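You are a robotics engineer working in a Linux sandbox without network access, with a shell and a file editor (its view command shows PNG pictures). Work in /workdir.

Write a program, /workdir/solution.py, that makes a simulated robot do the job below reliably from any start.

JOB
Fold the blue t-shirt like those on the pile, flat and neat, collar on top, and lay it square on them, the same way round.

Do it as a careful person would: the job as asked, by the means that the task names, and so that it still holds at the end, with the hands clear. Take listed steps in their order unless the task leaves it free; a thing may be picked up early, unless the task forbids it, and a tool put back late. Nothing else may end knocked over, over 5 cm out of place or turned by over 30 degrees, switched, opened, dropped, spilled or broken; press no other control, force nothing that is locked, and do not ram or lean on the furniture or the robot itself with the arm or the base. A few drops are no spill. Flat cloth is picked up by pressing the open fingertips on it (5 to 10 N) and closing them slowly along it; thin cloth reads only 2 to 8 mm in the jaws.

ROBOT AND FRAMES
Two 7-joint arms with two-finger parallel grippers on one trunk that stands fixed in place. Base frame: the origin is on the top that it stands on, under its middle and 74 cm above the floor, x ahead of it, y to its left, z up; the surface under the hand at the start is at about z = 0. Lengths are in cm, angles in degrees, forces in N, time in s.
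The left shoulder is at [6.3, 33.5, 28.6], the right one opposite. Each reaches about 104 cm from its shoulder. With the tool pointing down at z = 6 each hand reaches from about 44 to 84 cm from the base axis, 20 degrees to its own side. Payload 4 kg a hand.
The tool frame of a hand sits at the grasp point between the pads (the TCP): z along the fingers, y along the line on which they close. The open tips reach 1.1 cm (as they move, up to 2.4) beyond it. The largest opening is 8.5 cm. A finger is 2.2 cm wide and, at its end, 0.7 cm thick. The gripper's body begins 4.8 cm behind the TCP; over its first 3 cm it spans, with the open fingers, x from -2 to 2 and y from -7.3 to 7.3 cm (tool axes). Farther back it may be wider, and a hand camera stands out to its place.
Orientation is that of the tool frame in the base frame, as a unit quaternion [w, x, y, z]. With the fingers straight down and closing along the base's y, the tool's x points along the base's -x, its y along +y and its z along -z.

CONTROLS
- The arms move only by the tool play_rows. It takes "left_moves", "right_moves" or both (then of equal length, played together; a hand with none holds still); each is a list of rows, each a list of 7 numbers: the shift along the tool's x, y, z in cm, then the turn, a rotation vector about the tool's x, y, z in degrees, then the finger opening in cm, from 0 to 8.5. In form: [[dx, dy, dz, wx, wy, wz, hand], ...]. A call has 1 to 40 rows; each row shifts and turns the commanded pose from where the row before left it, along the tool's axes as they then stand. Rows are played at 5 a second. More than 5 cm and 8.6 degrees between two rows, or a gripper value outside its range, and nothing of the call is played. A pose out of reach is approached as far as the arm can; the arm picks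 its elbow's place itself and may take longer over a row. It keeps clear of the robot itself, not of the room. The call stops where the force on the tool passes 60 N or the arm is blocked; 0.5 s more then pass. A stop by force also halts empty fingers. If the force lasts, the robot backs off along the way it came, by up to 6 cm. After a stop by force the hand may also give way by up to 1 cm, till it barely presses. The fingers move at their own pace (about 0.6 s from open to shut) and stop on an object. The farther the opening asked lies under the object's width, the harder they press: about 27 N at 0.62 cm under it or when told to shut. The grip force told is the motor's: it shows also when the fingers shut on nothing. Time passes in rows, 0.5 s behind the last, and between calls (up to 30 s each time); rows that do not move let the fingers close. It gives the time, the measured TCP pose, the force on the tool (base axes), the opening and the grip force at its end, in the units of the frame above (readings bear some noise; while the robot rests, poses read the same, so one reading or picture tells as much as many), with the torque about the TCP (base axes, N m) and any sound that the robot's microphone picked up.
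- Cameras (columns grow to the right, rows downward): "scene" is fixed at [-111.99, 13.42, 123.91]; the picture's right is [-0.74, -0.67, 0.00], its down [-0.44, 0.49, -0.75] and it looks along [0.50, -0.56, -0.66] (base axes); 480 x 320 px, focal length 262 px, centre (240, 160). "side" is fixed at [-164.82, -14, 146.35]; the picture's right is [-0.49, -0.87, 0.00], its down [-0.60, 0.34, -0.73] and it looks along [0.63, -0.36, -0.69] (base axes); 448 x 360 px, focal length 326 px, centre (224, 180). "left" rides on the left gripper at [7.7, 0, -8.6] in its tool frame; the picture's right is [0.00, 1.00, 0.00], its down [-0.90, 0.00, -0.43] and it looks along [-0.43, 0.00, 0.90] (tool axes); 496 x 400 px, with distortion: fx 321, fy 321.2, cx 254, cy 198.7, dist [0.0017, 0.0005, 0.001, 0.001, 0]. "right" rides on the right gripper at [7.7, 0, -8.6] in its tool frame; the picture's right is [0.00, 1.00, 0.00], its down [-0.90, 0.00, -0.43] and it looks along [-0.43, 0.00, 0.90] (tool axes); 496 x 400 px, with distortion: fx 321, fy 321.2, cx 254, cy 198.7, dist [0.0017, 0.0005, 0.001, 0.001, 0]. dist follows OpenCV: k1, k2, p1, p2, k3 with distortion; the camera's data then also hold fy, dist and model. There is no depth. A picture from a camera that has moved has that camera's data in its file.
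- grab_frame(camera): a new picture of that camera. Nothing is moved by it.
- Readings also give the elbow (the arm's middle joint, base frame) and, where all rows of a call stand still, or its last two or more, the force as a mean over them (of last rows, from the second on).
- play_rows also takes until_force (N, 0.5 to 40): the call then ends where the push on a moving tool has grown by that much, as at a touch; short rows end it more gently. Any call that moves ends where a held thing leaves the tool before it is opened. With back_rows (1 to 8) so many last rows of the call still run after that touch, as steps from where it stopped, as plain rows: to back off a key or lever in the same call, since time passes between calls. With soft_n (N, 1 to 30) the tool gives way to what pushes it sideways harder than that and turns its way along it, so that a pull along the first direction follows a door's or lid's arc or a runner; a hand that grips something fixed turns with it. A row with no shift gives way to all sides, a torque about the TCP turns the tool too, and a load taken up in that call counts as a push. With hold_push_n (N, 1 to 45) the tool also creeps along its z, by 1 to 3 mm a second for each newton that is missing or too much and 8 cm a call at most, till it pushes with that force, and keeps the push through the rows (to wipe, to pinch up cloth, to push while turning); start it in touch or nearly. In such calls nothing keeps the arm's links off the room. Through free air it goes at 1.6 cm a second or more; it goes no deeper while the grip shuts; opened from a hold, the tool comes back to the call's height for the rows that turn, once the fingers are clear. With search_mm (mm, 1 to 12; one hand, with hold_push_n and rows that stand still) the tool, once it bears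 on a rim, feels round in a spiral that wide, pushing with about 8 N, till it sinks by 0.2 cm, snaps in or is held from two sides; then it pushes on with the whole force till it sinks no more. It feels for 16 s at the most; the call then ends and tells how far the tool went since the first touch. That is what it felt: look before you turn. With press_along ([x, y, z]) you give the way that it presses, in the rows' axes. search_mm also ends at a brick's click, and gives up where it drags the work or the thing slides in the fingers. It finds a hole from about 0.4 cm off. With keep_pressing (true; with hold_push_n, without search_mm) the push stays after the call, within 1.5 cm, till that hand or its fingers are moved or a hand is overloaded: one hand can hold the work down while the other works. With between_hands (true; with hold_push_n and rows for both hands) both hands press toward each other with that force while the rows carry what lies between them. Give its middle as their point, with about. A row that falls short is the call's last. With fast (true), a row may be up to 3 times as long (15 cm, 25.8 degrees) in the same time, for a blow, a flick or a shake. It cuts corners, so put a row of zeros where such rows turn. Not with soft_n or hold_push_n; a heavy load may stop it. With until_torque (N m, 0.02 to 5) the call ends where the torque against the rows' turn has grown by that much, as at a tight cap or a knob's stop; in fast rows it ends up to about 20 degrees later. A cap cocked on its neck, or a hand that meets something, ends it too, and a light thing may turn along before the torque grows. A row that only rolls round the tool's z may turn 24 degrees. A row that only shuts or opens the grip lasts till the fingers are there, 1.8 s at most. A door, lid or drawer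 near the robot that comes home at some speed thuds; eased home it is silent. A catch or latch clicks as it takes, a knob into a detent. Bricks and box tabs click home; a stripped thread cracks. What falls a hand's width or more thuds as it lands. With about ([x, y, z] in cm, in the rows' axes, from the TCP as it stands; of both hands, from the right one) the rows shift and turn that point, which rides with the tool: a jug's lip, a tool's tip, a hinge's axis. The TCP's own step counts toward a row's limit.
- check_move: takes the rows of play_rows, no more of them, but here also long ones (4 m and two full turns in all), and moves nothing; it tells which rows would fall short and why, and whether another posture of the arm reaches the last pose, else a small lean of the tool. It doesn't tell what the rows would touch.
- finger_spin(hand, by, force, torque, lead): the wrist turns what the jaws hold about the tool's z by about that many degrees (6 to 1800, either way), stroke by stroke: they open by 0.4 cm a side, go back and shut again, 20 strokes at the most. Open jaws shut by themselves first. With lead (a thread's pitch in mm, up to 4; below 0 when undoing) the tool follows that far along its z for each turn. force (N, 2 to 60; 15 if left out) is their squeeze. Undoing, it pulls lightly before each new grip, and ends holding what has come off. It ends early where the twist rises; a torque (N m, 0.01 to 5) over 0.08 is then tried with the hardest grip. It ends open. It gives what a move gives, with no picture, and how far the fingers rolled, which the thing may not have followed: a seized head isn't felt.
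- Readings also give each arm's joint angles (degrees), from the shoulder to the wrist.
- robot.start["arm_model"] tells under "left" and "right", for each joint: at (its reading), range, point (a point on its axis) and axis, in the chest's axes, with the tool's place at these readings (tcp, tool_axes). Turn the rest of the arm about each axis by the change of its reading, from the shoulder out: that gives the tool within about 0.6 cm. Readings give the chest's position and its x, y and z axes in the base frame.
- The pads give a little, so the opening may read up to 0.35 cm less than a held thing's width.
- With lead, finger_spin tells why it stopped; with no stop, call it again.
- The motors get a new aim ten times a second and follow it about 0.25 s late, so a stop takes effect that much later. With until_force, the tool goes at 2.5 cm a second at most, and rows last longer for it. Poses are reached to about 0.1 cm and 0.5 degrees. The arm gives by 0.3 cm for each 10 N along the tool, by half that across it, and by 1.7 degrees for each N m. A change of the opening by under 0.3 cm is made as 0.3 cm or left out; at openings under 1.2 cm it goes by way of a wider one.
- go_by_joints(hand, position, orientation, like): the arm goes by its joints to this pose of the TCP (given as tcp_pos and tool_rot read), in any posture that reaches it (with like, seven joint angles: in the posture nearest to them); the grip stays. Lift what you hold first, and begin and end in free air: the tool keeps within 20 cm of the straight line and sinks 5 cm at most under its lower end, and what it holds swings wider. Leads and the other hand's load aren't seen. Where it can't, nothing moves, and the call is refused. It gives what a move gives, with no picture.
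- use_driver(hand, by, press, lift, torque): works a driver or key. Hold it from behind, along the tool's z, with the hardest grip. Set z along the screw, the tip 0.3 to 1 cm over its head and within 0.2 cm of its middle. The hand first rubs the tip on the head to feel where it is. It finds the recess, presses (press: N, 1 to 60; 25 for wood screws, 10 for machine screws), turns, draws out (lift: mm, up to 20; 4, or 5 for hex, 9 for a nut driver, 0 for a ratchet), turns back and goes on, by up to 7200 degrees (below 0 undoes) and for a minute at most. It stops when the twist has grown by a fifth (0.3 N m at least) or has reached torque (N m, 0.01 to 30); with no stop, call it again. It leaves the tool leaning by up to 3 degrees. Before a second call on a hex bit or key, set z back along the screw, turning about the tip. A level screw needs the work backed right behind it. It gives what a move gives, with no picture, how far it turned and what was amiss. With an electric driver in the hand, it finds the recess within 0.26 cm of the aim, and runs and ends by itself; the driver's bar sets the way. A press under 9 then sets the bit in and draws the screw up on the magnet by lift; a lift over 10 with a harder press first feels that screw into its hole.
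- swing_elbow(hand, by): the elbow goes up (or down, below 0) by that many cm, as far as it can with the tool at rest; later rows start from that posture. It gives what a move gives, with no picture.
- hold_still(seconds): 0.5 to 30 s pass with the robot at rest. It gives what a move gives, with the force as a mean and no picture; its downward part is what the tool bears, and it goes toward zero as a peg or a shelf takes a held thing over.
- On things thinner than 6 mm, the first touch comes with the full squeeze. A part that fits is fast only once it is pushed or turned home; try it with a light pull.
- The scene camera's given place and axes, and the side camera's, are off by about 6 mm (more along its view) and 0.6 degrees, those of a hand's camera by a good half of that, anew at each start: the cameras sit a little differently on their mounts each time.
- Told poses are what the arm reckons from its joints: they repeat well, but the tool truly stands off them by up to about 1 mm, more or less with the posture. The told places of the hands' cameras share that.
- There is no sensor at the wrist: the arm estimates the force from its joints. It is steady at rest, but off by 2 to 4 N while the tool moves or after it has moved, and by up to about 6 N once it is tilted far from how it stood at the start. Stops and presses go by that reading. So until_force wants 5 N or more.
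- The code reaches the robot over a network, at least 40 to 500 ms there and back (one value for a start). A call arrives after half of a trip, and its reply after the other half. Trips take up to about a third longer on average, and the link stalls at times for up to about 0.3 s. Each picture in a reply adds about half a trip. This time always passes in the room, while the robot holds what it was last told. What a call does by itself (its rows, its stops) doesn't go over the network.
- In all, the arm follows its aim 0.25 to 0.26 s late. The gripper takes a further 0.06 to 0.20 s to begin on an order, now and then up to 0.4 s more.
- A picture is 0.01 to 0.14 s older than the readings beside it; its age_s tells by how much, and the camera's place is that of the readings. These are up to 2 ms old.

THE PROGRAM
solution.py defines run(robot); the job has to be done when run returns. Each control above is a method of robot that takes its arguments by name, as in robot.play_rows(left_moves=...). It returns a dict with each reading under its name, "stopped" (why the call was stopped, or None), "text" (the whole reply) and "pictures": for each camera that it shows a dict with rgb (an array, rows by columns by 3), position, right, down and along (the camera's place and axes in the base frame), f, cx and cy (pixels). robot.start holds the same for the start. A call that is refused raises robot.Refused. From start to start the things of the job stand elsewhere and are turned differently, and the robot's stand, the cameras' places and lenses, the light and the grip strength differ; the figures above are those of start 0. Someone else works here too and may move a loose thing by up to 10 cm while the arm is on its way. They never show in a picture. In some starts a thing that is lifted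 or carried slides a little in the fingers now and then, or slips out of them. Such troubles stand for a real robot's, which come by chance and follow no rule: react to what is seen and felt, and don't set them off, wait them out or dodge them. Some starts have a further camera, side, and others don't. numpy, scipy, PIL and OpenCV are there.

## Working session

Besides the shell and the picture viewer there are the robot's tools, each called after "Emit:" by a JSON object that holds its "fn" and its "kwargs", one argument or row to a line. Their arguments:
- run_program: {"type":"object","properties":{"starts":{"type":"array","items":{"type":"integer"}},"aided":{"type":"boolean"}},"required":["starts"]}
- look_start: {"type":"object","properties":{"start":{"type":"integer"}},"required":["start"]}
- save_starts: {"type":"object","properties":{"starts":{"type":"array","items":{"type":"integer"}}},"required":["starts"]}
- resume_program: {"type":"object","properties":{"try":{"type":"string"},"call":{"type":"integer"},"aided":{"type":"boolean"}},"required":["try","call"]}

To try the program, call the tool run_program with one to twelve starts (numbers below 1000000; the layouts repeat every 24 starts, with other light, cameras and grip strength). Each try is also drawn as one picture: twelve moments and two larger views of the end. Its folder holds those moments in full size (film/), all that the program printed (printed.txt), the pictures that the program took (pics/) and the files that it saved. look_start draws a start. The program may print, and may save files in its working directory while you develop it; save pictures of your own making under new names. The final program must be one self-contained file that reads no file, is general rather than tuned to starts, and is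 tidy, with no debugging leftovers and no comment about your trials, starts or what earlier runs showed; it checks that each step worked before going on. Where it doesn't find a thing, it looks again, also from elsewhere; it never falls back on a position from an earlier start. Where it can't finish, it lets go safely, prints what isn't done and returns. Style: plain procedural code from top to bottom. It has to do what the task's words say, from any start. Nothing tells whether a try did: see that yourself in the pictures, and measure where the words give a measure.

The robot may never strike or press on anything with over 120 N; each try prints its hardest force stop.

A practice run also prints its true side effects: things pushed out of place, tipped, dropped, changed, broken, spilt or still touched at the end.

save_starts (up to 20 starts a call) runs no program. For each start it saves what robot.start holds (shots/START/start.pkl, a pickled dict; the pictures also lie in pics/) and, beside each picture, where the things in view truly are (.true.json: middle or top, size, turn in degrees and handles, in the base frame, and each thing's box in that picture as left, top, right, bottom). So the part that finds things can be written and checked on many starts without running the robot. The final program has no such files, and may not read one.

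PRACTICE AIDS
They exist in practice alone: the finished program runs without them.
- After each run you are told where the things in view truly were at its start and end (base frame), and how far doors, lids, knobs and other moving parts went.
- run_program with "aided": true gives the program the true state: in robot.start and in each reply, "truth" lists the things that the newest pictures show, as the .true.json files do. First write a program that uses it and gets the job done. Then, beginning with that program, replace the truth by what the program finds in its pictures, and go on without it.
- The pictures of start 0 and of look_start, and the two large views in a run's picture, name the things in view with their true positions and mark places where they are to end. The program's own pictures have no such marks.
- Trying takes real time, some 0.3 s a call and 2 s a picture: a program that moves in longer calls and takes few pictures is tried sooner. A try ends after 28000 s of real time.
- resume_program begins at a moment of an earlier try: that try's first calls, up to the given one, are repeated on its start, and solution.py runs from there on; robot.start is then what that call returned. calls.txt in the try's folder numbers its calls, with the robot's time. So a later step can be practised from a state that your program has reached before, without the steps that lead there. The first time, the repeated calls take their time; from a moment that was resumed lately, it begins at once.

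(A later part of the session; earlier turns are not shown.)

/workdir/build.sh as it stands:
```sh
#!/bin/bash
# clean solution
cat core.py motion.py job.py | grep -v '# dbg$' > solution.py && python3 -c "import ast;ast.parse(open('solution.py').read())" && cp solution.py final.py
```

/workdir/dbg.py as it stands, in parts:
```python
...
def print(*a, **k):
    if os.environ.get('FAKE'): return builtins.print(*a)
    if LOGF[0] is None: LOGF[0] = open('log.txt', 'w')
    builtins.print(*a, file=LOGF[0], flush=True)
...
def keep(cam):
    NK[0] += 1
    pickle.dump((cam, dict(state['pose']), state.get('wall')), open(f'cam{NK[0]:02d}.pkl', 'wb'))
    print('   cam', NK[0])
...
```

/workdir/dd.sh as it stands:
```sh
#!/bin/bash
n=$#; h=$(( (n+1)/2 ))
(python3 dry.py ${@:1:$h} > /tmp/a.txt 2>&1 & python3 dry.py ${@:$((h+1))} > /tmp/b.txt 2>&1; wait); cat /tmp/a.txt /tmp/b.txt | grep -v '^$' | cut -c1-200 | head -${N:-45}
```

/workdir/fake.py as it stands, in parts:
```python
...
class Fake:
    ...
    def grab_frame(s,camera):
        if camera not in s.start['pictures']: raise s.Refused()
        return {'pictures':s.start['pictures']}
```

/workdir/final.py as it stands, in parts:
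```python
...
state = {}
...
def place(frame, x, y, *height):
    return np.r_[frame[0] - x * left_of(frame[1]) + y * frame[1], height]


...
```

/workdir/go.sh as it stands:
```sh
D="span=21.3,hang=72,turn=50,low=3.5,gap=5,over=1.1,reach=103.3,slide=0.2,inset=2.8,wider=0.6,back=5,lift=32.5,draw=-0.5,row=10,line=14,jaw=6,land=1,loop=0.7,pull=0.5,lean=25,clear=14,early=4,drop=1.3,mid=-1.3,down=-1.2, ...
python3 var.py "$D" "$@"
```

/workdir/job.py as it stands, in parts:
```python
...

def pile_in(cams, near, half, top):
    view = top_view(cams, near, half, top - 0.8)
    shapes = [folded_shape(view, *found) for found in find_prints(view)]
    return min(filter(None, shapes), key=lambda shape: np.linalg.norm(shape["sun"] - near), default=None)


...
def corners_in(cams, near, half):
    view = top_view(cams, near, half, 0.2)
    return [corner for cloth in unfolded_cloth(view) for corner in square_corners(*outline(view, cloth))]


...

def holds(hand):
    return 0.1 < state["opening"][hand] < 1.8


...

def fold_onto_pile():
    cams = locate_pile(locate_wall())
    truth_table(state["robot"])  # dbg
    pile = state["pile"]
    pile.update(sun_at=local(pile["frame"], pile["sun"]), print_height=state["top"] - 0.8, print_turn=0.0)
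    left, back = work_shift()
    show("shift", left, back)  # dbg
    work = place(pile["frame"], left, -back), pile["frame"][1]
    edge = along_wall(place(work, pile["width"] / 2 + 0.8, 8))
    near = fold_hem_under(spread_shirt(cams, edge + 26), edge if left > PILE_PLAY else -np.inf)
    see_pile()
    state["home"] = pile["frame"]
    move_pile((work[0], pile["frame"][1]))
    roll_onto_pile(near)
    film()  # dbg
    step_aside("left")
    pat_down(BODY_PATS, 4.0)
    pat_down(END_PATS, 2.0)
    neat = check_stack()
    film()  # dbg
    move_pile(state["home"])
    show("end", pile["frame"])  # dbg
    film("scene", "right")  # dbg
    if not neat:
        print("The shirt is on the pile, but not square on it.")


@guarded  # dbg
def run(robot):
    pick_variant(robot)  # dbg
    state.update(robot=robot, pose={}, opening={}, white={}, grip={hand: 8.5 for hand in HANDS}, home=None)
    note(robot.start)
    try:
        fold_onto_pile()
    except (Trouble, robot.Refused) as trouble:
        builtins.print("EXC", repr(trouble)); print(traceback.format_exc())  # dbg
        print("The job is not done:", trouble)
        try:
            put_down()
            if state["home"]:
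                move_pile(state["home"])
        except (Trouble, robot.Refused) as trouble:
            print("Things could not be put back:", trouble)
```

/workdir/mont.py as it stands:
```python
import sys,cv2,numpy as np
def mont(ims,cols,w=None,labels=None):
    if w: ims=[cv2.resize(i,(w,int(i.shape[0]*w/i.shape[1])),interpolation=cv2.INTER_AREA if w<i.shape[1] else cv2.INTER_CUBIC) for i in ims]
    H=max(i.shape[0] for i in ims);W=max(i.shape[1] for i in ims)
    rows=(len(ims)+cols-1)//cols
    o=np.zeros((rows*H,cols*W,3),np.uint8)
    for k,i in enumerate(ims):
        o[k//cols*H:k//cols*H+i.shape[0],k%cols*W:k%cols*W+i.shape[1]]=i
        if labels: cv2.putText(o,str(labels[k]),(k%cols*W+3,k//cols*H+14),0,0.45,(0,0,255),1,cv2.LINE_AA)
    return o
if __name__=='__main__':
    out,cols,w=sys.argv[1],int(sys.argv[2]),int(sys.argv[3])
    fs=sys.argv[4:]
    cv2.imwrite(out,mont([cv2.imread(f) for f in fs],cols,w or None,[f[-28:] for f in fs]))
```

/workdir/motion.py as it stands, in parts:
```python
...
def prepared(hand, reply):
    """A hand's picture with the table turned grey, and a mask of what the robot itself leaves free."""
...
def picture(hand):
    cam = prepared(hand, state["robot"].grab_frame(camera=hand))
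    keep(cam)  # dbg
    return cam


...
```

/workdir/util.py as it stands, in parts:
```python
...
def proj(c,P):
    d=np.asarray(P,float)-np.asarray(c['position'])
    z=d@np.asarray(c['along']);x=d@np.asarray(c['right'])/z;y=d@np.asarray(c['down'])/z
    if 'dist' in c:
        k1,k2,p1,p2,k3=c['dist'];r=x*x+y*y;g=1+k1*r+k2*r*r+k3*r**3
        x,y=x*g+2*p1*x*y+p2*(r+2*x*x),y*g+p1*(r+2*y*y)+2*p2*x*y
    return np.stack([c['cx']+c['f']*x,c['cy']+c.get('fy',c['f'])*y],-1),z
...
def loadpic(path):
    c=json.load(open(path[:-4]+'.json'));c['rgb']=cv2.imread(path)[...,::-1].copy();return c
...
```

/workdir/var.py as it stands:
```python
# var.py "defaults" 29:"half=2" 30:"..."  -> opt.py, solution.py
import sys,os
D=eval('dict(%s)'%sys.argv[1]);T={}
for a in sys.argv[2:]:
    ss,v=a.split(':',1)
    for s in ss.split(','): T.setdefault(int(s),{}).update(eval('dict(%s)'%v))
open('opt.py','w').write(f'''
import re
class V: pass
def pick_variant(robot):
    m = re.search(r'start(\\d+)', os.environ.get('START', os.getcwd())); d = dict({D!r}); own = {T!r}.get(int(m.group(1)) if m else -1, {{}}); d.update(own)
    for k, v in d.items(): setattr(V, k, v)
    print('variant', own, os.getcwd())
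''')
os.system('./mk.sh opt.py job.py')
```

```bash
cd /workdir && grep -n "until_force" -B8 -A10 job_045.py | head -70; grep -n "stopped" dry.py; sed -n 1,200p dry.py | head -150
```

```text
53-        found = find_prints(top_view(cams, spot(-45, 35), 85, 3.0))
54-        for frame, cloth in sorted(found, key=lambda item: item[1].sum()):
55-            close = look({"right": frame[0]}, 54.0)
56-            state["pile"] = pile_in(close, frame[0], 35, 3.0)
57-            if state["pile"]:
58-                anchor(place(state["pile"]["frame"], 0, state["pile"]["length"] / 2))  # dbg
59-                touch = level_pose("right", np.r_[state["pile"]["sun"], 12], [state["pose"]["right"][5]])
60-                go({"right": touch}, 0.0)
61:                play(steps_through({"right": [moved(touch, [0, 0, -11.5])]}, 0.5), until_force=6)
62-                state["top"] = state["pose"]["right"][2] - touch_height(touch)
63-                travel({"right": [touch]})
64-                state["pile"] = pile_in(close, frame[0], 35, state["top"]) or state["pile"]
65-                show("pile", state["pile"], state["top"])  # dbg
66-                return cams + close
67-    raise Trouble("the pile was not found")
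68-
69-
70-def corners_in(cams, near, half):
71-    view = top_view(cams, near, half, 0.2)
--
324-    costs += 0.01 * (poses[:, 3:5] @ way - 25 * (x < 0 or y > 0)) ** 2 + 0.05 * over(-10 - poses[:, 3:5] @ way)
325-    for shift in (13 * UP, np.r_[stop - start, 0], np.r_[stop - start, 13]):
326-        costs += strain("right", moved(poses, shift), state["pose"]["left"])
327-    first = poses[costs.argmin()]
328-    last = moved(first, np.r_[stop - start, 0])
329-    go({"right": moved(first, [0, 0, 13])}, 8.5)
330-    travel({"right": [moved(first, 3 * UP)]})
331-    travel({"right": [first, last]}, None, 1.5)
332:    play(steps_through({"right": [moved(last, np.r_[-3.5 * way, 0.3])]}, 1.5), until_force=30)
333-    travel({"right": [moved(last, np.r_[-3.5 * way, 13])]})
334-    pile["frame"] = pile["frame"][0] + way * ((goal[0] - pile["frame"][0]) @ way), goal[1]
335-
336-
337-def see_print(near, z, folded=True):
338-    """The frame at the sun nearest to a place, square to the fold below it, and the cloth's rim in it."""
339-    for out, height in ((0, 56), (6, 50), (-6, 60)):
340-        view = overview(near - out * state["wall"][0], z, height)
341-        prints = sorted(find_prints(view), key=lambda found: np.linalg.norm(found[0][0] - near))
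342-        if prints and np.linalg.norm(prints[0][0][0] - near) < 16:
# kinematic dry run with perception replaced by the truth: dry.py [-v] N...
import os,sys;os.environ['FAKE']='1'
import numpy as np,solution as S,fake,time
from util import *
V='-v' in sys.argv
if not V:
    S.log=lambda tag:None;S.predict=lambda *a:None;S.log_plan=lambda *a:None;S.print=lambda *a,**k:print(*a) if 'Traceback' in str(a[0]) else None
    S.show=lambda tag,*a:print('*',tag,np.round(a[0]),end=' ') if tag in('centre','shift','wait','swung') else None
S.keep=lambda c:None
for n in [int(a) for a in sys.argv[1:] if a!='-v']:
    print('\n=====',n,'AB'[int(LAY[n%24]['a']>20)]);S.TB.clear();S.state.clear();f=fake.Fake(n);t0=time.time()
    tr=f.start['truth'];sh=[t for t in tr if t['name']=='blue t-shirt'][0];P=LAY[n%24]['pile'];c=np.array(P['centre'][:2]);d=-S.direction(P['yaw']+90)
    A,B=[np.array(q[:2]) for q in sh['own_corners'][:2]]
    S.find_prints=lambda v:[((c+1.5*d,d),np.ones(1))]
    S.pile_in=lambda *a:{'frame':(c-17.4*d,d),'sun':c+1.5*d,'width':27.2,'length':35.1}
    e=S.unit(B-A);m=-S.left_of(e)
    h=S.heading(e);D=S.direction
    K=[{'tip':A,'back':D(h-40),'ahead':D(h+50),'flaw':.3},{'tip':B,'back':D(h+220),'ahead':D(h+130),'flaw':.3}]
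    if not hasattr(S,'dom'): S.dom=S.draw_off_mast
    def dom(c): r=S.dom(c);c['tip']=r['tip'];return r
    S.draw_off_mast=dom
    S.corners_in=lambda *a:K
    S.unfolded_cloth=lambda v:[np.linalg.norm(v['xy']-sh['centre'][:2],axis=-1)<10]
    def shape(l,r):
        return np.array([(x,36) for x in np.arange(-r,l,.25)]+[(x,y) for x in(l,-r) for y in np.arange(5,36,.25)]+[(x,max(0,abs(x)-7)*.4) for x in np.arange(-r,l,.25)])
    def pf(near,z,folded=True):
        S.overview(near,z,56)
        return (near,-S.state['wall'][0] if z<1 else S.state['pile']['frame'][1]),shape(23.3,23.3)-[0,18]
    S.see_print=pf;os.environ['START']=f'start{n}'
    pr=f.play_rows
    def play(**k):
        if 'until_force' in k:
            k.pop('until_force')
            for h in k: k[h]=k[h][:16]
        return pr(**k)
    f.play_rows=play
    S.run(f);print('\n sim t',round(f.t),'postures',f.np,'cpu',round(time.time()-t0))
```

```bash
cd /workdir && ls -d */ | head -80; ls tries 2>/dev/null | tail -5
```

```text
pics/
runs/
shots/
start0/
v/
```

```bash
cd /workdir && ls runs | tail -3; ls runs/045* | head -20; d=$(ls -d runs/045*/* | head -1); ls $d | head -20; grep -n -i "until_force" $d/calls.txt | cut -c1-100 | head -3; grep -n -i "stop" $d/log.txt | head -5 | cut -c1-300; cat dbg.py | grep -n "stopped"
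```

```text
045_start183
045_start185
045_start188
runs/045_start165:
calls.txt
cam01.pkl
cam02.pkl
cam03.pkl
cam04.pkl
cam05.pkl
cam06.pkl
cam07.pkl
cam08.pkl
cam09.pkl
cam10.pkl
cam11.pkl
cam12.pkl
cam13.pkl
cam14.pkl
cam15.pkl
cam16.pkl
cam17.pkl
cam18.pkl
runs/045_start165/calls.txt
29:    print(f"[{time.time()-T0:.0f}s t={r.get('t')}] {tag}", r['stopped'] or '', *[f"{h[0]}:{UW(r[h+'_tcp_pos'])} {state['pose'][h][3:].round().astype(int).tolist()} F{np.round(r[h+'_ft_force']).astype(int).tolist()} o{r[h+'_opening']}" for h in HANDS], *[f'{k}: {v}' for k, v in r.items() if 'reach' in k or 'sound' in k or 'short' in k or 'clear' in k], flush=True)grep: runs/045_start165/calls.txt/calls.txt: Not a directory
grep: runs/045_start165/calls.txt/log.txt: Not a directory
```

```bash
cd /workdir && for d in runs/045_*; do grep -h -m1 -i "touch\|push\|force" $d/log.txt | cut -c1-170; done
```

```text
[13s t=10.6] play stopped in row 19 (right hand): the force on the tool changed by as much as was asked; the commanded pose now lies on the row's line, as far along as th
variant {'force': 1} /workdir/runs/045_start166
[13s t=11.7] play stopped in row 19 (right hand): the force on the tool changed by as much as was asked; the commanded pose now lies on the row's line, as far along as th
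[13s t=12.1] play stopped in row 19 (right hand): the force on the tool changed by as much as was asked; the commanded pose now lies on the row's line, as far along as th
[14s t=14.0] play stopped in row 18 (right hand): the force on the tool changed by as much as was asked; the commanded pose now lies on the row's line, as far along as th
[13s t=14.1] play stopped in row 19 (right hand): the force on the tool changed by as much as was asked; the commanded pose now lies on the row's line, as far along as th
[13s t=13.0] play stopped in row 18 (right hand): the force on the tool changed by as much as was asked; the commanded pose now lies on the row's line, as far along as th
[19s t=20.6] play stopped in row 19 (right hand): the force on the tool changed by as much as was asked; the commanded pose now lies on the row's line, as far along as th
variant {'force': 1} /workdir/runs/045_start178
variant {'force': 1} /workdir/runs/045_start183
[14s t=15.5] play stopped in row 18 (right hand): the force on the tool changed by as much as was asked; the commanded pose now lies on the row's line, as far along as th
[12s t=13.8] play stopped in row 18 (right hand): the force on the tool changed by as much as was asked; the commanded pose now lies on the row's line, as far along as th
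```

```bash
cd /workdir && python3 - <<'E'
s=open('dry.py').read()
s=s.replace("""            for h in k: k[h]=k[h][:16]
""","""            for h in k: k[h]=k[h][:16]
            return dict(pr(**k),stopped='touch')
""")
open('dry.py','w').write(s)
s=open('motion.py').read()
s=s.replace("""    cam = prepared(hand, state["robot"].grab_frame(camera=hand))
    keep(cam)  # dbg
    return cam
""","""    cam = prepared(hand, state["robot"].grab_frame(camera=hand)); keep(cam); return cam  # dbg
    return prepared(hand, state["robot"].grab_frame(camera=hand))
""")
open('motion.py','w').write(s)
s=open('job.py').read()
def doc(head,text):
    global s
    assert s.count(head+"\n")==1,head
    s=s.replace(head+"\n",head+'\n    """'+text+'"""\n')
doc("def pile_in(cams, near, half, top):","The folded shirt that lies nearest to a place in these pictures, if one shows whole.")
doc("def corners_in(cams, near, half):","The square corners of the unfolded shirt that show around a place.")
doc("def holds(hand):","Whether a shut hand has cloth between its pads.")
doc("def fold_onto_pile():","The job's steps in their order.")
doc("def run(robot):","Do the job; where that fails, let go, put the pile back and say what is not done.")
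open('job.py','w').write(s)
E
bash go.sh; time N=70 ./dd.sh 1 7 9 15 0 5
```

```text
===== 1 A
* shift 10.0 * centre 55.0 * wait 45 
   !! fold_onto_pile>move_pile>push_pile>go {'rwall': 1.0} 
   !! fold_onto_pile>move_pile>push_pile {'rwall': 1.0} 
   !! fold_onto_pile>move_pile>push_pile {'rwall': 1.0} 
 sim t 250 postures 2 cpu 19
===== 7 B
* shift 0.0 * centre 27.0 * wait 15 
   !! fold_onto_pile>fold_hem_under>take_fold>go {'arms': 0.7} 
 sim t 211 postures 3 cpu 18
===== 9 B
* shift 16.0 * centre 50.0 * wait 30 * swung 6.0 
 sim t 210 postures 1 cpu 20
===== 15 A
* shift 10.0 * centre 57.0 * wait 15 
   !! fold_onto_pile>move_pile>push_pile>go {'rwall': 1.0} 
   !! fold_onto_pile>move_pile>push_pile {'rwall': 1.0} 
   !! fold_onto_pile>move_pile>push_pile {'rwall': 1.0} 
 sim t 248 postures 3 cpu 19
===== 0 B
* shift 12.0 * centre 44.0 * wait 15 * swung 7.0 
 sim t 213 postures 4 cpu 18
===== 5 B
* shift 17.0 * centre 49.0 * wait 15 * swung 7.0 
 sim t 232 postures 5 cpu 20
real	0m57.794s
user	1m52.421s
sys	0m1.762s
```

```bash
cd /workdir && ./build.sh && grep -c "dbg" solution.py; python3 -m pyflakes solution.py 2>&1 | head; awk 'length>120' solution.py | head; md5sum solution.py; cp solution.py sol_046.py
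```

```text
0
python3.13: No module named pyflakes
6f426f3aeb735f771467ea87c4187990  solution.py
```

Emit:
{"fn": "run_program", "kwargs": {
  "starts": [200,201,202,203,204,205,206,207,208,209,210,211]
}}

```text
start 200: the program ran to its end; ended at 259 s after 101 calls; force stops 0; side effects: none; picture: runs/046_start200/film.png
truly, at the start (base frame, cm): blue t-shirt middle [27.9, -13.8, 3.3], its own corners (two of the hem, then the upper outer ends) [[18.3, -33.3, 0.2], [16.0, 3.6, 0.2], [38.4, -6.1, 0.1], [36.9, -18.3, 0.1]], the middle of its top edge [31.6, -14.2, 7.3], 25% lying open; folded blue t-shirt middle [16.1, -59.0, 2.9], turned -89.0 degrees; folded blue t-shirt middle [17.8, -58.4, 0.9], turned -91.0 degrees
truly, at the end (base frame, cm): blue t-shirt middle [13.4, -57.1, 4.9], its own corners (two of the hem, then the upper outer ends) [[28.9, -50.1, 4.1], [26.7, -57.5, 4.0], [18.8, -50.4, 4.0], [16.0, -59.9, 5.2]], the middle of its top edge [31.0, -57.3, 4.8], 28% lying open; folded blue t-shirt middle [14.7, -57.8, 2.9], turned -89.0 degrees; folded blue t-shirt middle [16.2, -57.5, 0.9], turned -90.0 degrees

start 201: the program ran to its end; ended at 213 s after 79 calls; force stops 0; side effects: none; picture: runs/046_start201/film.png
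truly, at the start (base frame, cm): blue t-shirt middle [36.0, -23.1, 3.3], its own corners (two of the hem, then the upper outer ends) [[41.5, -44.2, 0.2], [15.7, -17.7, 0.2], [39.0, -10.4, 0.1], [45.7, -20.7, 0.1]], the middle of its top edge [39.1, -21.0, 7.3], 25% lying open; folded blue t-shirt middle [57.9, -60.2, 2.9], turned -44.0 degrees; folded blue t-shirt middle [58.7, -58.6, 0.9], turned -46.0 degrees
truly, at the end (base frame, cm): blue t-shirt middle [57.0, -61.1, 4.9], its own corners (two of the hem, then the upper outer ends) [[64.1, -49.7, 4.1], [66.7, -56.2, 4.5], [57.6, -55.2, 4.0], [62.1, -50.9, 4.0]], the middle of its top edge [70.3, -47.8, 4.1], 31% lying open; folded blue t-shirt middle [57.4, -61.3, 2.9], turned -45.0 degrees; folded blue t-shirt middle [58.1, -59.3, 0.9], turned -45.0 degrees

start 202: the program ran to its end; ended at 272 s after 97 calls; force stops 0; side effects: none; picture: runs/046_start202/film.png
truly, at the start (base frame, cm): blue t-shirt middle [28.7, -14.5, 3.3], its own corners (two of the hem, then the upper outer ends) [[19.0, -34.0, 0.2], [16.9, 2.9, 0.2], [39.3, -6.9, 0.1], [37.6, -19.1, 0.1]], the middle of its top edge [32.4, -15.0, 7.3], 25% lying open; folded blue t-shirt middle [17.8, -59.1, 2.9], turned -90.0 degrees; folded blue t-shirt middle [19.5, -58.8, 0.9], turned -93.0 degrees
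truly, at the end (base frame, cm): blue t-shirt middle [15.8, -57.6, 5.0], its own corners (two of the hem, then the upper outer ends) [[28.4, -51.4, 4.5], [27.2, -57.1, 4.2], [21.9, -50.5, 4.0], [21.9, -60.5, 4.8]], the middle of its top edge [34.3, -58.2, 4.1], 28% lying open; folded blue t-shirt middle [16.9, -57.8, 2.9], turned -90.0 degrees; folded blue t-shirt middle [18.5, -58.3, 0.9], turned -91.0 degrees

start 203: the program ran to its end; ended at 221 s after 85 calls; force stops 0; side effects: none; picture: runs/046_start203/film.png
truly, at the start (base frame, cm): blue t-shirt middle [33.5, -23.7, 3.3], its own corners (two of the hem, then the upper outer ends) [[37.1, -45.1, 0.2], [13.7, -16.6, 0.2], [37.5, -11.3, 0.1], [43.4, -22.1, 0.1]], the middle of its top edge [36.7, -21.8, 7.3], 25% lying open; folded blue t-shirt middle [57.2, -54.5, 2.9], turned -43.0 degrees; folded blue t-shirt middle [57.9, -52.9, 0.9], turned -45.0 degrees
truly, at the end (base frame, cm): blue t-shirt middle [55.2, -55.9, 4.9], its own corners (two of the hem, then the upper outer ends) [[57.3, -43.3, 4.5], [62.0, -48.2, 4.1], [56.2, -49.6, 4.0], [62.7, -54.8, 5.0]], the middle of its top edge [67.7, -41.6, 4.1], 30% lying open; folded blue t-shirt middle [56.2, -54.7, 2.9], turned -42.0 degrees; folded blue t-shirt middle [57.1, -53.2, 0.9], turned -43.0 degrees

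start 204: the program ran to its end; ended at 215 s after 79 calls; force stops 0; side effects: none; picture: runs/046_start204/film.png
truly, at the start (base frame, cm): blue t-shirt middle [32.8, -20.7, 3.3], its own corners (two of the hem, then the upper outer ends) [[39.4, -41.4, 0.2], [12.3, -16.4, 0.2], [35.1, -7.8, 0.1], [42.4, -17.7, 0.1]], the middle of its top edge [35.8, -18.4, 7.3], 25% lying open; folded blue t-shirt middle [53.4, -58.2, 2.9], turned -44.0 degrees; folded blue t-shirt middle [54.3, -56.6, 0.9], turned -46.0 degrees
truly, at the end (base frame, cm): blue t-shirt middle [51.9, -59.2, 4.9], its own corners (two of the hem, then the upper outer ends) [[57.0, -45.3, 4.4], [59.1, -52.2, 4.4], [51.5, -52.2, 4.0], [58.7, -57.1, 5.2]], the middle of its top edge [64.3, -44.7, 4.3], 30% lying open; folded blue t-shirt middle [52.5, -58.7, 2.9], turned -42.0 degrees; folded blue t-shirt middle [53.3, -57.0, 0.9], turned -44.0 degrees

start 205: the program ran to its end; ended at 225 s after 81 calls; force stops 0; side effects: none; picture: runs/046_start205/film.png
truly, at the start (base frame, cm): blue t-shirt middle [33.7, -20.2, 3.3], its own corners (two of the hem, then the upper outer ends) [[38.4, -41.5, 0.2], [13.6, -14.1, 0.2], [37.1, -7.6, 0.1], [43.5, -18.2, 0.1]], the middle of its top edge [36.9, -18.2, 7.3], 25% lying open; folded blue t-shirt middle [57.5, -53.9, 2.9], turned -45.0 degrees; folded blue t-shirt middle [58.5, -52.5, 0.9], turned -48.0 degrees
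truly, at the end (base frame, cm): blue t-shirt middle [57.0, -55.5, 4.9], its own corners (two of the hem, then the upper outer ends) [[60.1, -42.8, 4.5], [64.7, -48.1, 4.1], [57.9, -48.9, 4.2], [63.6, -53.6, 5.3]], the middle of its top edge [71.0, -42.6, 4.1], 30% lying open; folded blue t-shirt middle [57.3, -54.0, 2.9], turned -46.0 degrees; folded blue t-shirt middle [58.6, -52.8, 0.9], turned -46.0 degrees

start 206: the program ran to its end; ended at 240 s after 84 calls; force stops 0; side effects: none; picture: runs/046_start206/film.png
truly, at the start (base frame, cm): blue t-shirt middle [33.4, -23.3, 3.3], its own corners (two of the hem, then the upper outer ends) [[38.6, -44.4, 0.2], [13.1, -17.7, 0.2], [36.5, -10.6, 0.1], [43.1, -20.9, 0.1]], the middle of its top edge [36.5, -21.2, 7.3], 25% lying open; folded blue t-shirt middle [54.2, -57.0, 2.9], turned -46.0 degrees; folded blue t-shirt middle [55.2, -55.6, 0.9], turned -48.0 degrees
truly, at the end (base frame, cm): blue t-shirt middle [53.0, -58.5, 4.9], its own corners (two of the hem, then the upper outer ends) [[56.7, -43.5, 4.3], [60.2, -51.4, 4.6], [53.4, -50.6, 4.5], [58.7, -55.3, 5.4]], the middle of its top edge [66.2, -44.3, 4.1], 31% lying open; folded blue t-shirt middle [53.6, -57.6, 2.9], turned -44.0 degrees; folded blue t-shirt middle [54.5, -56.0, 0.9], turned -45.0 degrees

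start 207: the program ran to its end; ended at 270 s after 96 calls; force stops 0; side effects: none; picture: runs/046_start207/film.png
truly, at the start (base frame, cm): blue t-shirt middle [30.3, -16.8, 3.3], its own corners (two of the hem, then the upper outer ends) [[21.8, -36.8, 0.2], [17.6, -0.1, 0.2], [40.5, -8.6, 0.1], [39.5, -20.9, 0.1]], the middle of its top edge [34.1, -17.0, 7.3], 25% lying open; folded blue t-shirt middle [23.4, -59.0, 2.9], turned -88.0 degrees; folded blue t-shirt middle [25.0, -58.3, 0.9], turned -90.0 degrees
truly, at the end (base frame, cm): blue t-shirt middle [22.0, -57.4, 4.9], its own corners (two of the hem, then the upper outer ends) [[32.8, -52.1, 4.4], [31.0, -58.1, 4.5], [28.6, -51.5, 4.0], [27.6, -62.4, 4.9]], the middle of its top edge [41.8, -56.7, 3.8], 30% lying open; folded blue t-shirt middle [23.0, -57.4, 2.9], turned -90.0 degrees; folded blue t-shirt middle [24.6, -56.7, 0.9], turned -90.0 degrees

start 208: the program ran to its end; ended at 213 s after 78 calls; force stops 0; side effects: none; picture: runs/046_start208/film.png
truly, at the start (base frame, cm): blue t-shirt middle [33.8, -20.1, 3.3], its own corners (two of the hem, then the upper outer ends) [[37.7, -41.5, 0.2], [14.0, -13.2, 0.2], [37.8, -7.6, 0.1], [43.7, -18.4, 0.1]], the middle of its top edge [37.1, -18.2, 7.3], 25% lying open; folded blue t-shirt middle [59.1, -51.7, 2.9], turned -47.0 degrees; folded blue t-shirt middle [60.2, -50.5, 0.9], turned -49.0 degrees
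truly, at the end (base frame, cm): blue t-shirt middle [56.4, -52.7, 4.9], its own corners (two of the hem, then the upper outer ends) [[61.4, -39.8, 4.4], [62.6, -45.5, 4.2], [55.6, -45.9, 4.0], [64.2, -50.7, 4.9]], the middle of its top edge [70.4, -39.5, 4.1], 30% lying open; folded blue t-shirt middle [57.8, -52.0, 2.9], turned -46.0 degrees; folded blue t-shirt middle [59.2, -50.8, 0.9], turned -48.0 degrees

start 209: the program ran to its end; ended at 234 s after 93 calls; force stops 0; side effects: none; picture: runs/046_start209/film.png
truly, at the start (base frame, cm): blue t-shirt middle [26.2, -13.7, 3.3], its own corners (two of the hem, then the upper outer ends) [[17.3, -33.6, 0.2], [13.6, 3.1, 0.2], [36.4, -5.6, 0.1], [35.3, -17.9, 0.1]], the middle of its top edge [29.9, -14.0, 7.3], 25% lying open; folded blue t-shirt middle [18.3, -58.6, 2.9], turned -89.0 degrees; folded blue t-shirt middle [20.0, -58.2, 0.9], turned -92.0 degrees; yellow plug middle [29.2, -86.0, 0.6], turned -90.0 degrees
truly, at the end (base frame, cm): blue t-shirt middle [15.4, -58.3, 5.0], its own corners (two of the hem, then the upper outer ends) [[26.0, -54.7, 5.1], [28.2, -64.1, 4.1], [21.1, -55.1, 4.0], [20.5, -62.3, 4.8]], the middle of its top edge [33.1, -58.0, 4.1], 29% lying open; folded blue t-shirt middle [16.7, -57.7, 2.9], turned -90.0 degrees; folded blue t-shirt middle [18.2, -57.6, 0.9], turned -91.0 degrees

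start 210: the program ran to its end; ended at 221 s after 77 calls; force stops 0; side effects: none; picture: runs/046_start210/film.png
truly, at the start (base frame, cm): blue t-shirt middle [33.8, -20.2, 3.3], its own corners (two of the hem, then the upper outer ends) [[39.6, -41.2, 0.2], [13.4, -15.1, 0.2], [36.6, -7.5, 0.1], [43.5, -17.6, 0.1]], the middle of its top edge [36.9, -18.1, 7.3], 25% lying open; folded blue t-shirt middle [54.4, -56.6, 2.9], turned -45.0 degrees; folded blue t-shirt middle [55.3, -55.1, 0.9], turned -48.0 degrees
truly, at the end (base frame, cm): blue t-shirt middle [52.9, -58.1, 4.9], its own corners (two of the hem, then the upper outer ends) [[57.1, -45.4, 4.5], [61.9, -52.1, 4.3], [52.0, -52.4, 4.0], [61.1, -54.5, 5.1]], the middle of its top edge [67.0, -44.6, 4.1], 31% lying open; folded blue t-shirt middle [53.8, -56.9, 2.9], turned -45.0 degrees; folded blue t-shirt middle [54.9, -55.5, 0.9], turned -46.0 degrees

start 211: the program ran to its end; ended at 229 s after 82 calls; force stops 0; side effects: none; picture: runs/046_start211/film.png
truly, at the start (base frame, cm): blue t-shirt middle [31.8, -23.2, 3.3], its own corners (two of the hem, then the upper outer ends) [[37.6, -44.2, 0.2], [11.5, -18.0, 0.2], [34.7, -10.5, 0.1], [41.6, -20.6, 0.1]], the middle of its top edge [34.9, -21.1, 7.3], 25% lying open; folded blue t-shirt middle [56.0, -54.7, 2.9], turned -45.0 degrees; folded blue t-shirt middle [56.9, -53.3, 0.9], turned -48.0 degrees
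truly, at the end (base frame, cm): blue t-shirt middle [54.0, -55.1, 5.0], its own corners (two of the hem, then the upper outer ends) [[59.4, -40.4, 4.6], [61.0, -48.6, 4.5], [54.6, -47.2, 4.0], [57.3, -52.2, 5.1]], the middle of its top edge [66.7, -40.8, 4.1], 30% lying open; folded blue t-shirt middle [55.0, -54.7, 2.9], turned -44.0 degrees; folded blue t-shirt middle [56.1, -53.4, 0.9], turned -46.0 degrees
```

```bash
cd /workdir; for d in runs/046_*; do echo "$d: $(cat $d/printed.txt | head -3 | cut -c1-200)"; done; ls runs/046_start200 runs/046_start200/pics runs/046_start200/film; cat util.py; cat zm.py
```

```text
runs/046_start200: 
runs/046_start201: 
runs/046_start202: 
runs/046_start203: 
runs/046_start204: 
runs/046_start205: 
runs/046_start206: 
runs/046_start207: 
runs/046_start208: 
runs/046_start209: 
runs/046_start210: 
runs/046_start211: 
runs/046_start200:
calls.txt
film
film.png
pics
printed.txt
solution.py

runs/046_start200/film:
00_0s.png
01_23s.png
02_35s.png
03_52s.png
04_82s.png
05_95s.png
06_113s.png
07_126s.png
08_152s.png
09_195s.png
10_227s.png
11_259s.png

runs/046_start200/pics:
000_left.json
000_left.png
000_right.json
000_right.png
000_scene.json
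000_scene.png
000_side.json
000_side.png
003_left.json
003_left.png
004_right.json
004_right.png
008_right.json
008_right.png
017_left.json
017_left.png
020_left.json
020_left.png
027_right.json
027_right.png
046_left.json
046_left.png
061_right.json
061_right.png
080_right.json
080_right.png
084_left.json
084_left.png
111_right.json
111_right.png
129_right.json
129_right.png
import numpy as np,cv2,pickle,json
from mont import mont
def proj(c,P):
    d=np.asarray(P,float)-np.asarray(c['position'])
    z=d@np.asarray(c['along']);x=d@np.asarray(c['right'])/z;y=d@np.asarray(c['down'])/z
    if 'dist' in c:
        k1,k2,p1,p2,k3=c['dist'];r=x*x+y*y;g=1+k1*r+k2*r*r+k3*r**3
        x,y=x*g+2*p1*x*y+p2*(r+2*x*x),y*g+p1*(r+2*y*y)+2*p2*x*y
    return np.stack([c['cx']+c['f']*x,c['cy']+c.get('fy',c['f'])*y],-1),z
def ortho(c,x0=-40,x1=100,y0=-100,y1=70,s=4,z=0):
    # rows: x from x1 down to x0; cols: y from y1 to y0
    X,Y=np.meshgrid(np.arange(x1,x0,-1/s),np.arange(y1,y0,-1/s),indexing='ij')
    uv,d=proj(c,np.stack([X,Y,np.full_like(X,z)],-1))
    uv[d<1]=-1000
    uv=uv.astype(np.float32)
    return cv2.remap(np.ascontiguousarray(c['rgb'][...,::-1]),uv[...,0],uv[...,1],cv2.INTER_LINEAR)
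def grid(im,x0=-40,x1=100,y0=-100,y1=70,s=4,step=20):
    for x in range(int(np.ceil(x0/step))*step,int(x1)+1,step):
        for y in range(int(np.ceil(y0/step))*step,int(y1)+1,step):
            cv2.drawMarker(im,(int((y1-y)*s),int((x1-x)*s)),(0,0,255),0,6)
        cv2.putText(im,str(x),(0,int((x1-x)*s)),0,.35,(0,255,255))
    for y in range(int(np.ceil(y0/step))*step,int(y1)+1,step): cv2.putText(im,str(y),(int((y1-y)*s),10),0,.35,(0,255,255))
    return im
def start(s): return pickle.load(open(f'/workdir/shots/{s}/start.pkl','rb'))
def loadpic(path):
    c=json.load(open(path[:-4]+'.json'));c['rgb']=cv2.imread(path)[...,::-1].copy();return c
LAY=pickle.load(open('/workdir/layouts.pkl','rb'))
def tframe(s):
    L=LAY[s%24];a=45 if L['a']>20 else 0;D=45 if a else 65
    n=np.array([np.cos(np.radians(a)),np.sin(np.radians(a)),0]);t=np.array([-n[1],n[0],0]);u0=np.array(L['pile']['centre'])@t
    return lambda u,w,z:(np.asarray(u)[...,None]+u0)*t+(D-np.asarray(w)[...,None])*n+[0,0,z]
def tortho(c,s,z=1,u0=-22,u1=90,w0=-3,w1=72,k=8,g=True):
    U,W=np.meshgrid(np.arange(u1,u0,-1/k),np.arange(w0,w1,1/k))
    uv,d=proj(c,tframe(s)(U,W,z));uv[d<1]=-1000;uv=uv.astype(np.float32)
    im=cv2.remap(np.ascontiguousarray(c['rgb'][...,::-1]),uv[...,0],uv[...,1],cv2.INTER_CUBIC)
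    if g:
        for u in range(int(np.ceil(u0/10))*10,int(u1)+1,10):
            cv2.putText(im,str(u),(int((u1-u)*k)-8,12),0,.4,(0,255,255))
            for w in range(int(np.ceil(w0/10))*10,int(w1),10): cv2.drawMarker(im,(int((u1-u)*k),int((w-w0)*k)),(0,0,255),0,6)
        for w in range(int(np.ceil(w0/10))*10,int(w1),10): cv2.putText(im,str(w),(0,int((w-w0)*k)+4),0,.4,(0,255,255))
    return im
# zm.py RUN cols scale which(starts) : enhanced zoom of the 'end:i' picture. env I=index, BOX=x0,x1,y0,y1 (pile frame)
import sys,glob,re,os;from util import *
ims=[];names=[];k=float(sys.argv[3]);x0,x1,y0,y1=map(float,os.environ.get('BOX','-19,19,-4,41').split(','))
for tag in sys.argv[4].split(','):
    r=f'runs/{sys.argv[1]}_start{tag}';s=int(tag);log=open(r+'/log.txt').read()
    m=list(re.finditer(r"\* end \('F', \[([-\d.]+), ([-\d.]+)\], ([-\d.]+)\)",log))
    if not m: continue
    m=m[int(os.environ.get('I',-1))];u,w,a=map(float,m.groups());a=np.radians(a)
    cam=pickle.load(open(sorted(glob.glob(r+'/cam*.pkl'))[int(re.findall(r'cam (\d+)',log[:m.start()])[-1])-1],'rb'))[0]
    X,Y=np.meshgrid(np.arange(x1,x0,-1/k),np.arange(y0,y1,1/k));uv=proj(cam,tframe(s)(u+X*np.cos(a)-Y*np.sin(a),w+X*np.sin(a)+Y*np.cos(a),5.2))[0].astype(np.float32)
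    im=cv2.remap(np.ascontiguousarray(cam['rgb'][...,::-1]),uv[...,0],uv[...,1],cv2.INTER_CUBIC).astype(np.float32)
    b=np.median(im[im[...,0]>im[...,2]+20][:,0]);im=np.clip(255*(np.clip(im,0,999)/b*0.72)**1.5,0,255).astype(np.uint8)
    cv2.rectangle(im,(int((x1-14.3)*k),int((-1.1-y0)*k)),(int((x1+14.3)*k),int((36.1-y0)*k)),(0,200,0));ims.append(im);names.append(tag)
cv2.imwrite('v/a.png',mont(ims,int(sys.argv[2]),None,names))
```

View /workdir/runs/046_start200/film.png

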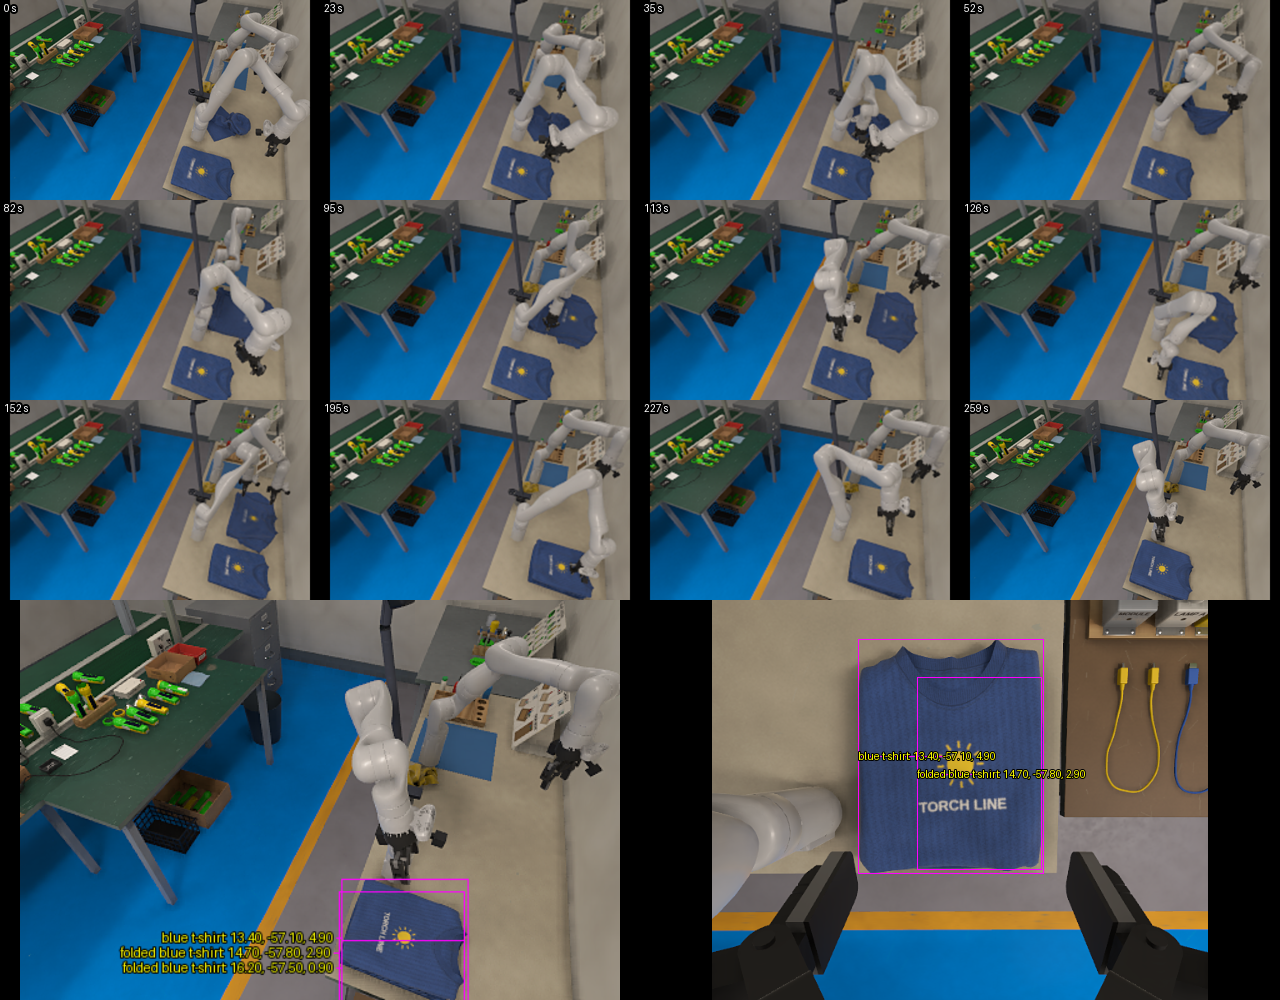

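```bash
cd /workdir && cat > ends.txt <<'E'
046 200 14.7 -57.8 -89
046 201 57.4 -61.3 -45
046 202 16.9 -57.8 -90
046 203 56.2 -54.7 -42
046 204 52.5 -58.7 -42
046 205 57.3 -54.0 -46
046 206 53.6 -57.6 -44
046 207 23.0 -57.4 -90
046 208 57.8 -52.0 -46
046 209 16.7 -57.7 -90
046 210 53.8 -56.9 -45
046 211 55.0 -54.7 -44
E
cat > ze.py <<'E'
# ze.py RUN cols scale [starts]: last picture rectified in the true end frame of the pile's top shirt
import sys,glob;from util import *
k=float(sys.argv[3]);ims=[];names=[]
for l in open('ends.txt'):
    run,s,x,y,a=l.split()
    if run!=sys.argv[1] or (len(sys.argv)>4 and s not in sys.argv[4].split(',')): continue
    cam=loadpic(sorted(glob.glob(f'runs/{run}_start{s}/pics/*_right.png'))[-1])
    a=np.radians(float(a)+90);up=np.array([np.cos(a),np.sin(a),0]);lf=np.array([-up[1],up[0],0])
    X,Y=np.meshgrid(np.arange(19,-19,-1/k),np.arange(23,-23,-1/k))
    P=np.array([float(x),float(y),5.0])+X[...,None]*lf+Y[...,None]*up
    uv=proj(cam,P)[0].astype(np.float32)
    im=cv2.remap(np.ascontiguousarray(cam['rgb'][...,::-1]),uv[...,0],uv[...,1],cv2.INTER_CUBIC).astype(np.float32)
    m=(im[...,0]>im[...,2]*1.25+3)
    m=cv2.morphologyEx(m.astype(np.uint8),cv2.MORPH_OPEN,np.ones((3,3)))
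    c=max(cv2.findContours(m,cv2.RETR_EXTERNAL,cv2.CHAIN_APPROX_NONE)[0],key=cv2.contourArea)[:,0]
    xs,ys=X[c[:,1],c[:,0]],Y[c[:,1],c[:,0]]
    print(s,'outline beyond the pile: left %.1f right %.1f collar %.1f fold %.1f | size %.1f x %.1f'%(xs.max()-14.3,-xs.min()-14.3,ys.max()-18.6,-ys.min()-18.6,np.ptp(xs),np.ptp(ys)))
    b=np.median(im[m>0][:,0]);im=np.clip(255*(np.clip(im,0,999)/b*0.72)**1.5,0,255).astype(np.uint8)
    cv2.rectangle(im,(int((19-14.3)*k),int((23-18.6)*k)),(int((19+14.3)*k),int((23+18.6)*k)),(0,200,0));ims.append(im);names.append(s)
cv2.imwrite('v/a.png',mont(ims,int(sys.argv[2]),None,names))
E
python3 ze.py 046 4 9
```

```text
200 outline beyond the pile: left 1.8 right -1.1 collar -0.6 fold -1.0 | size 29.3 x 35.6
201 outline beyond the pile: left 1.6 right 1.3 collar 1.2 fold -0.8 | size 31.4 x 37.6
202 outline beyond the pile: left 0.5 right -0.6 collar -0.0 fold -0.3 | size 28.4 x 36.9
203 outline beyond the pile: left 0.8 right 0.3 collar 0.7 fold -0.3 | size 29.7 x 37.7
204 outline beyond the pile: left 0.7 right -0.2 collar 0.7 fold -0.4 | size 29.1 x 37.6
205 outline beyond the pile: left -0.2 right 1.6 collar 0.2 fold -0.3 | size 30.0 x 37.1
206 outline beyond the pile: left 0.5 right 0.5 collar 0.7 fold -0.4 | size 29.6 x 37.6
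207 outline beyond the pile: left 0.8 right 0.0 collar 1.2 fold 0.2 | size 29.4 x 38.6
208 outline beyond the pile: left 0.9 right -1.2 collar 1.1 fold -0.5 | size 28.3 x 37.8
209 outline beyond the pile: left -0.3 right 1.6 collar -1.7 fold -0.5 | size 29.9 x 35.0
210 outline beyond the pile: left 0.7 right 0.3 collar 0.8 fold 0.2 | size 29.6 x 38.2
211 outline beyond the pile: left 1.0 right -0.3 collar 0.8 fold 0.6 | size 29.3 x 38.7
```

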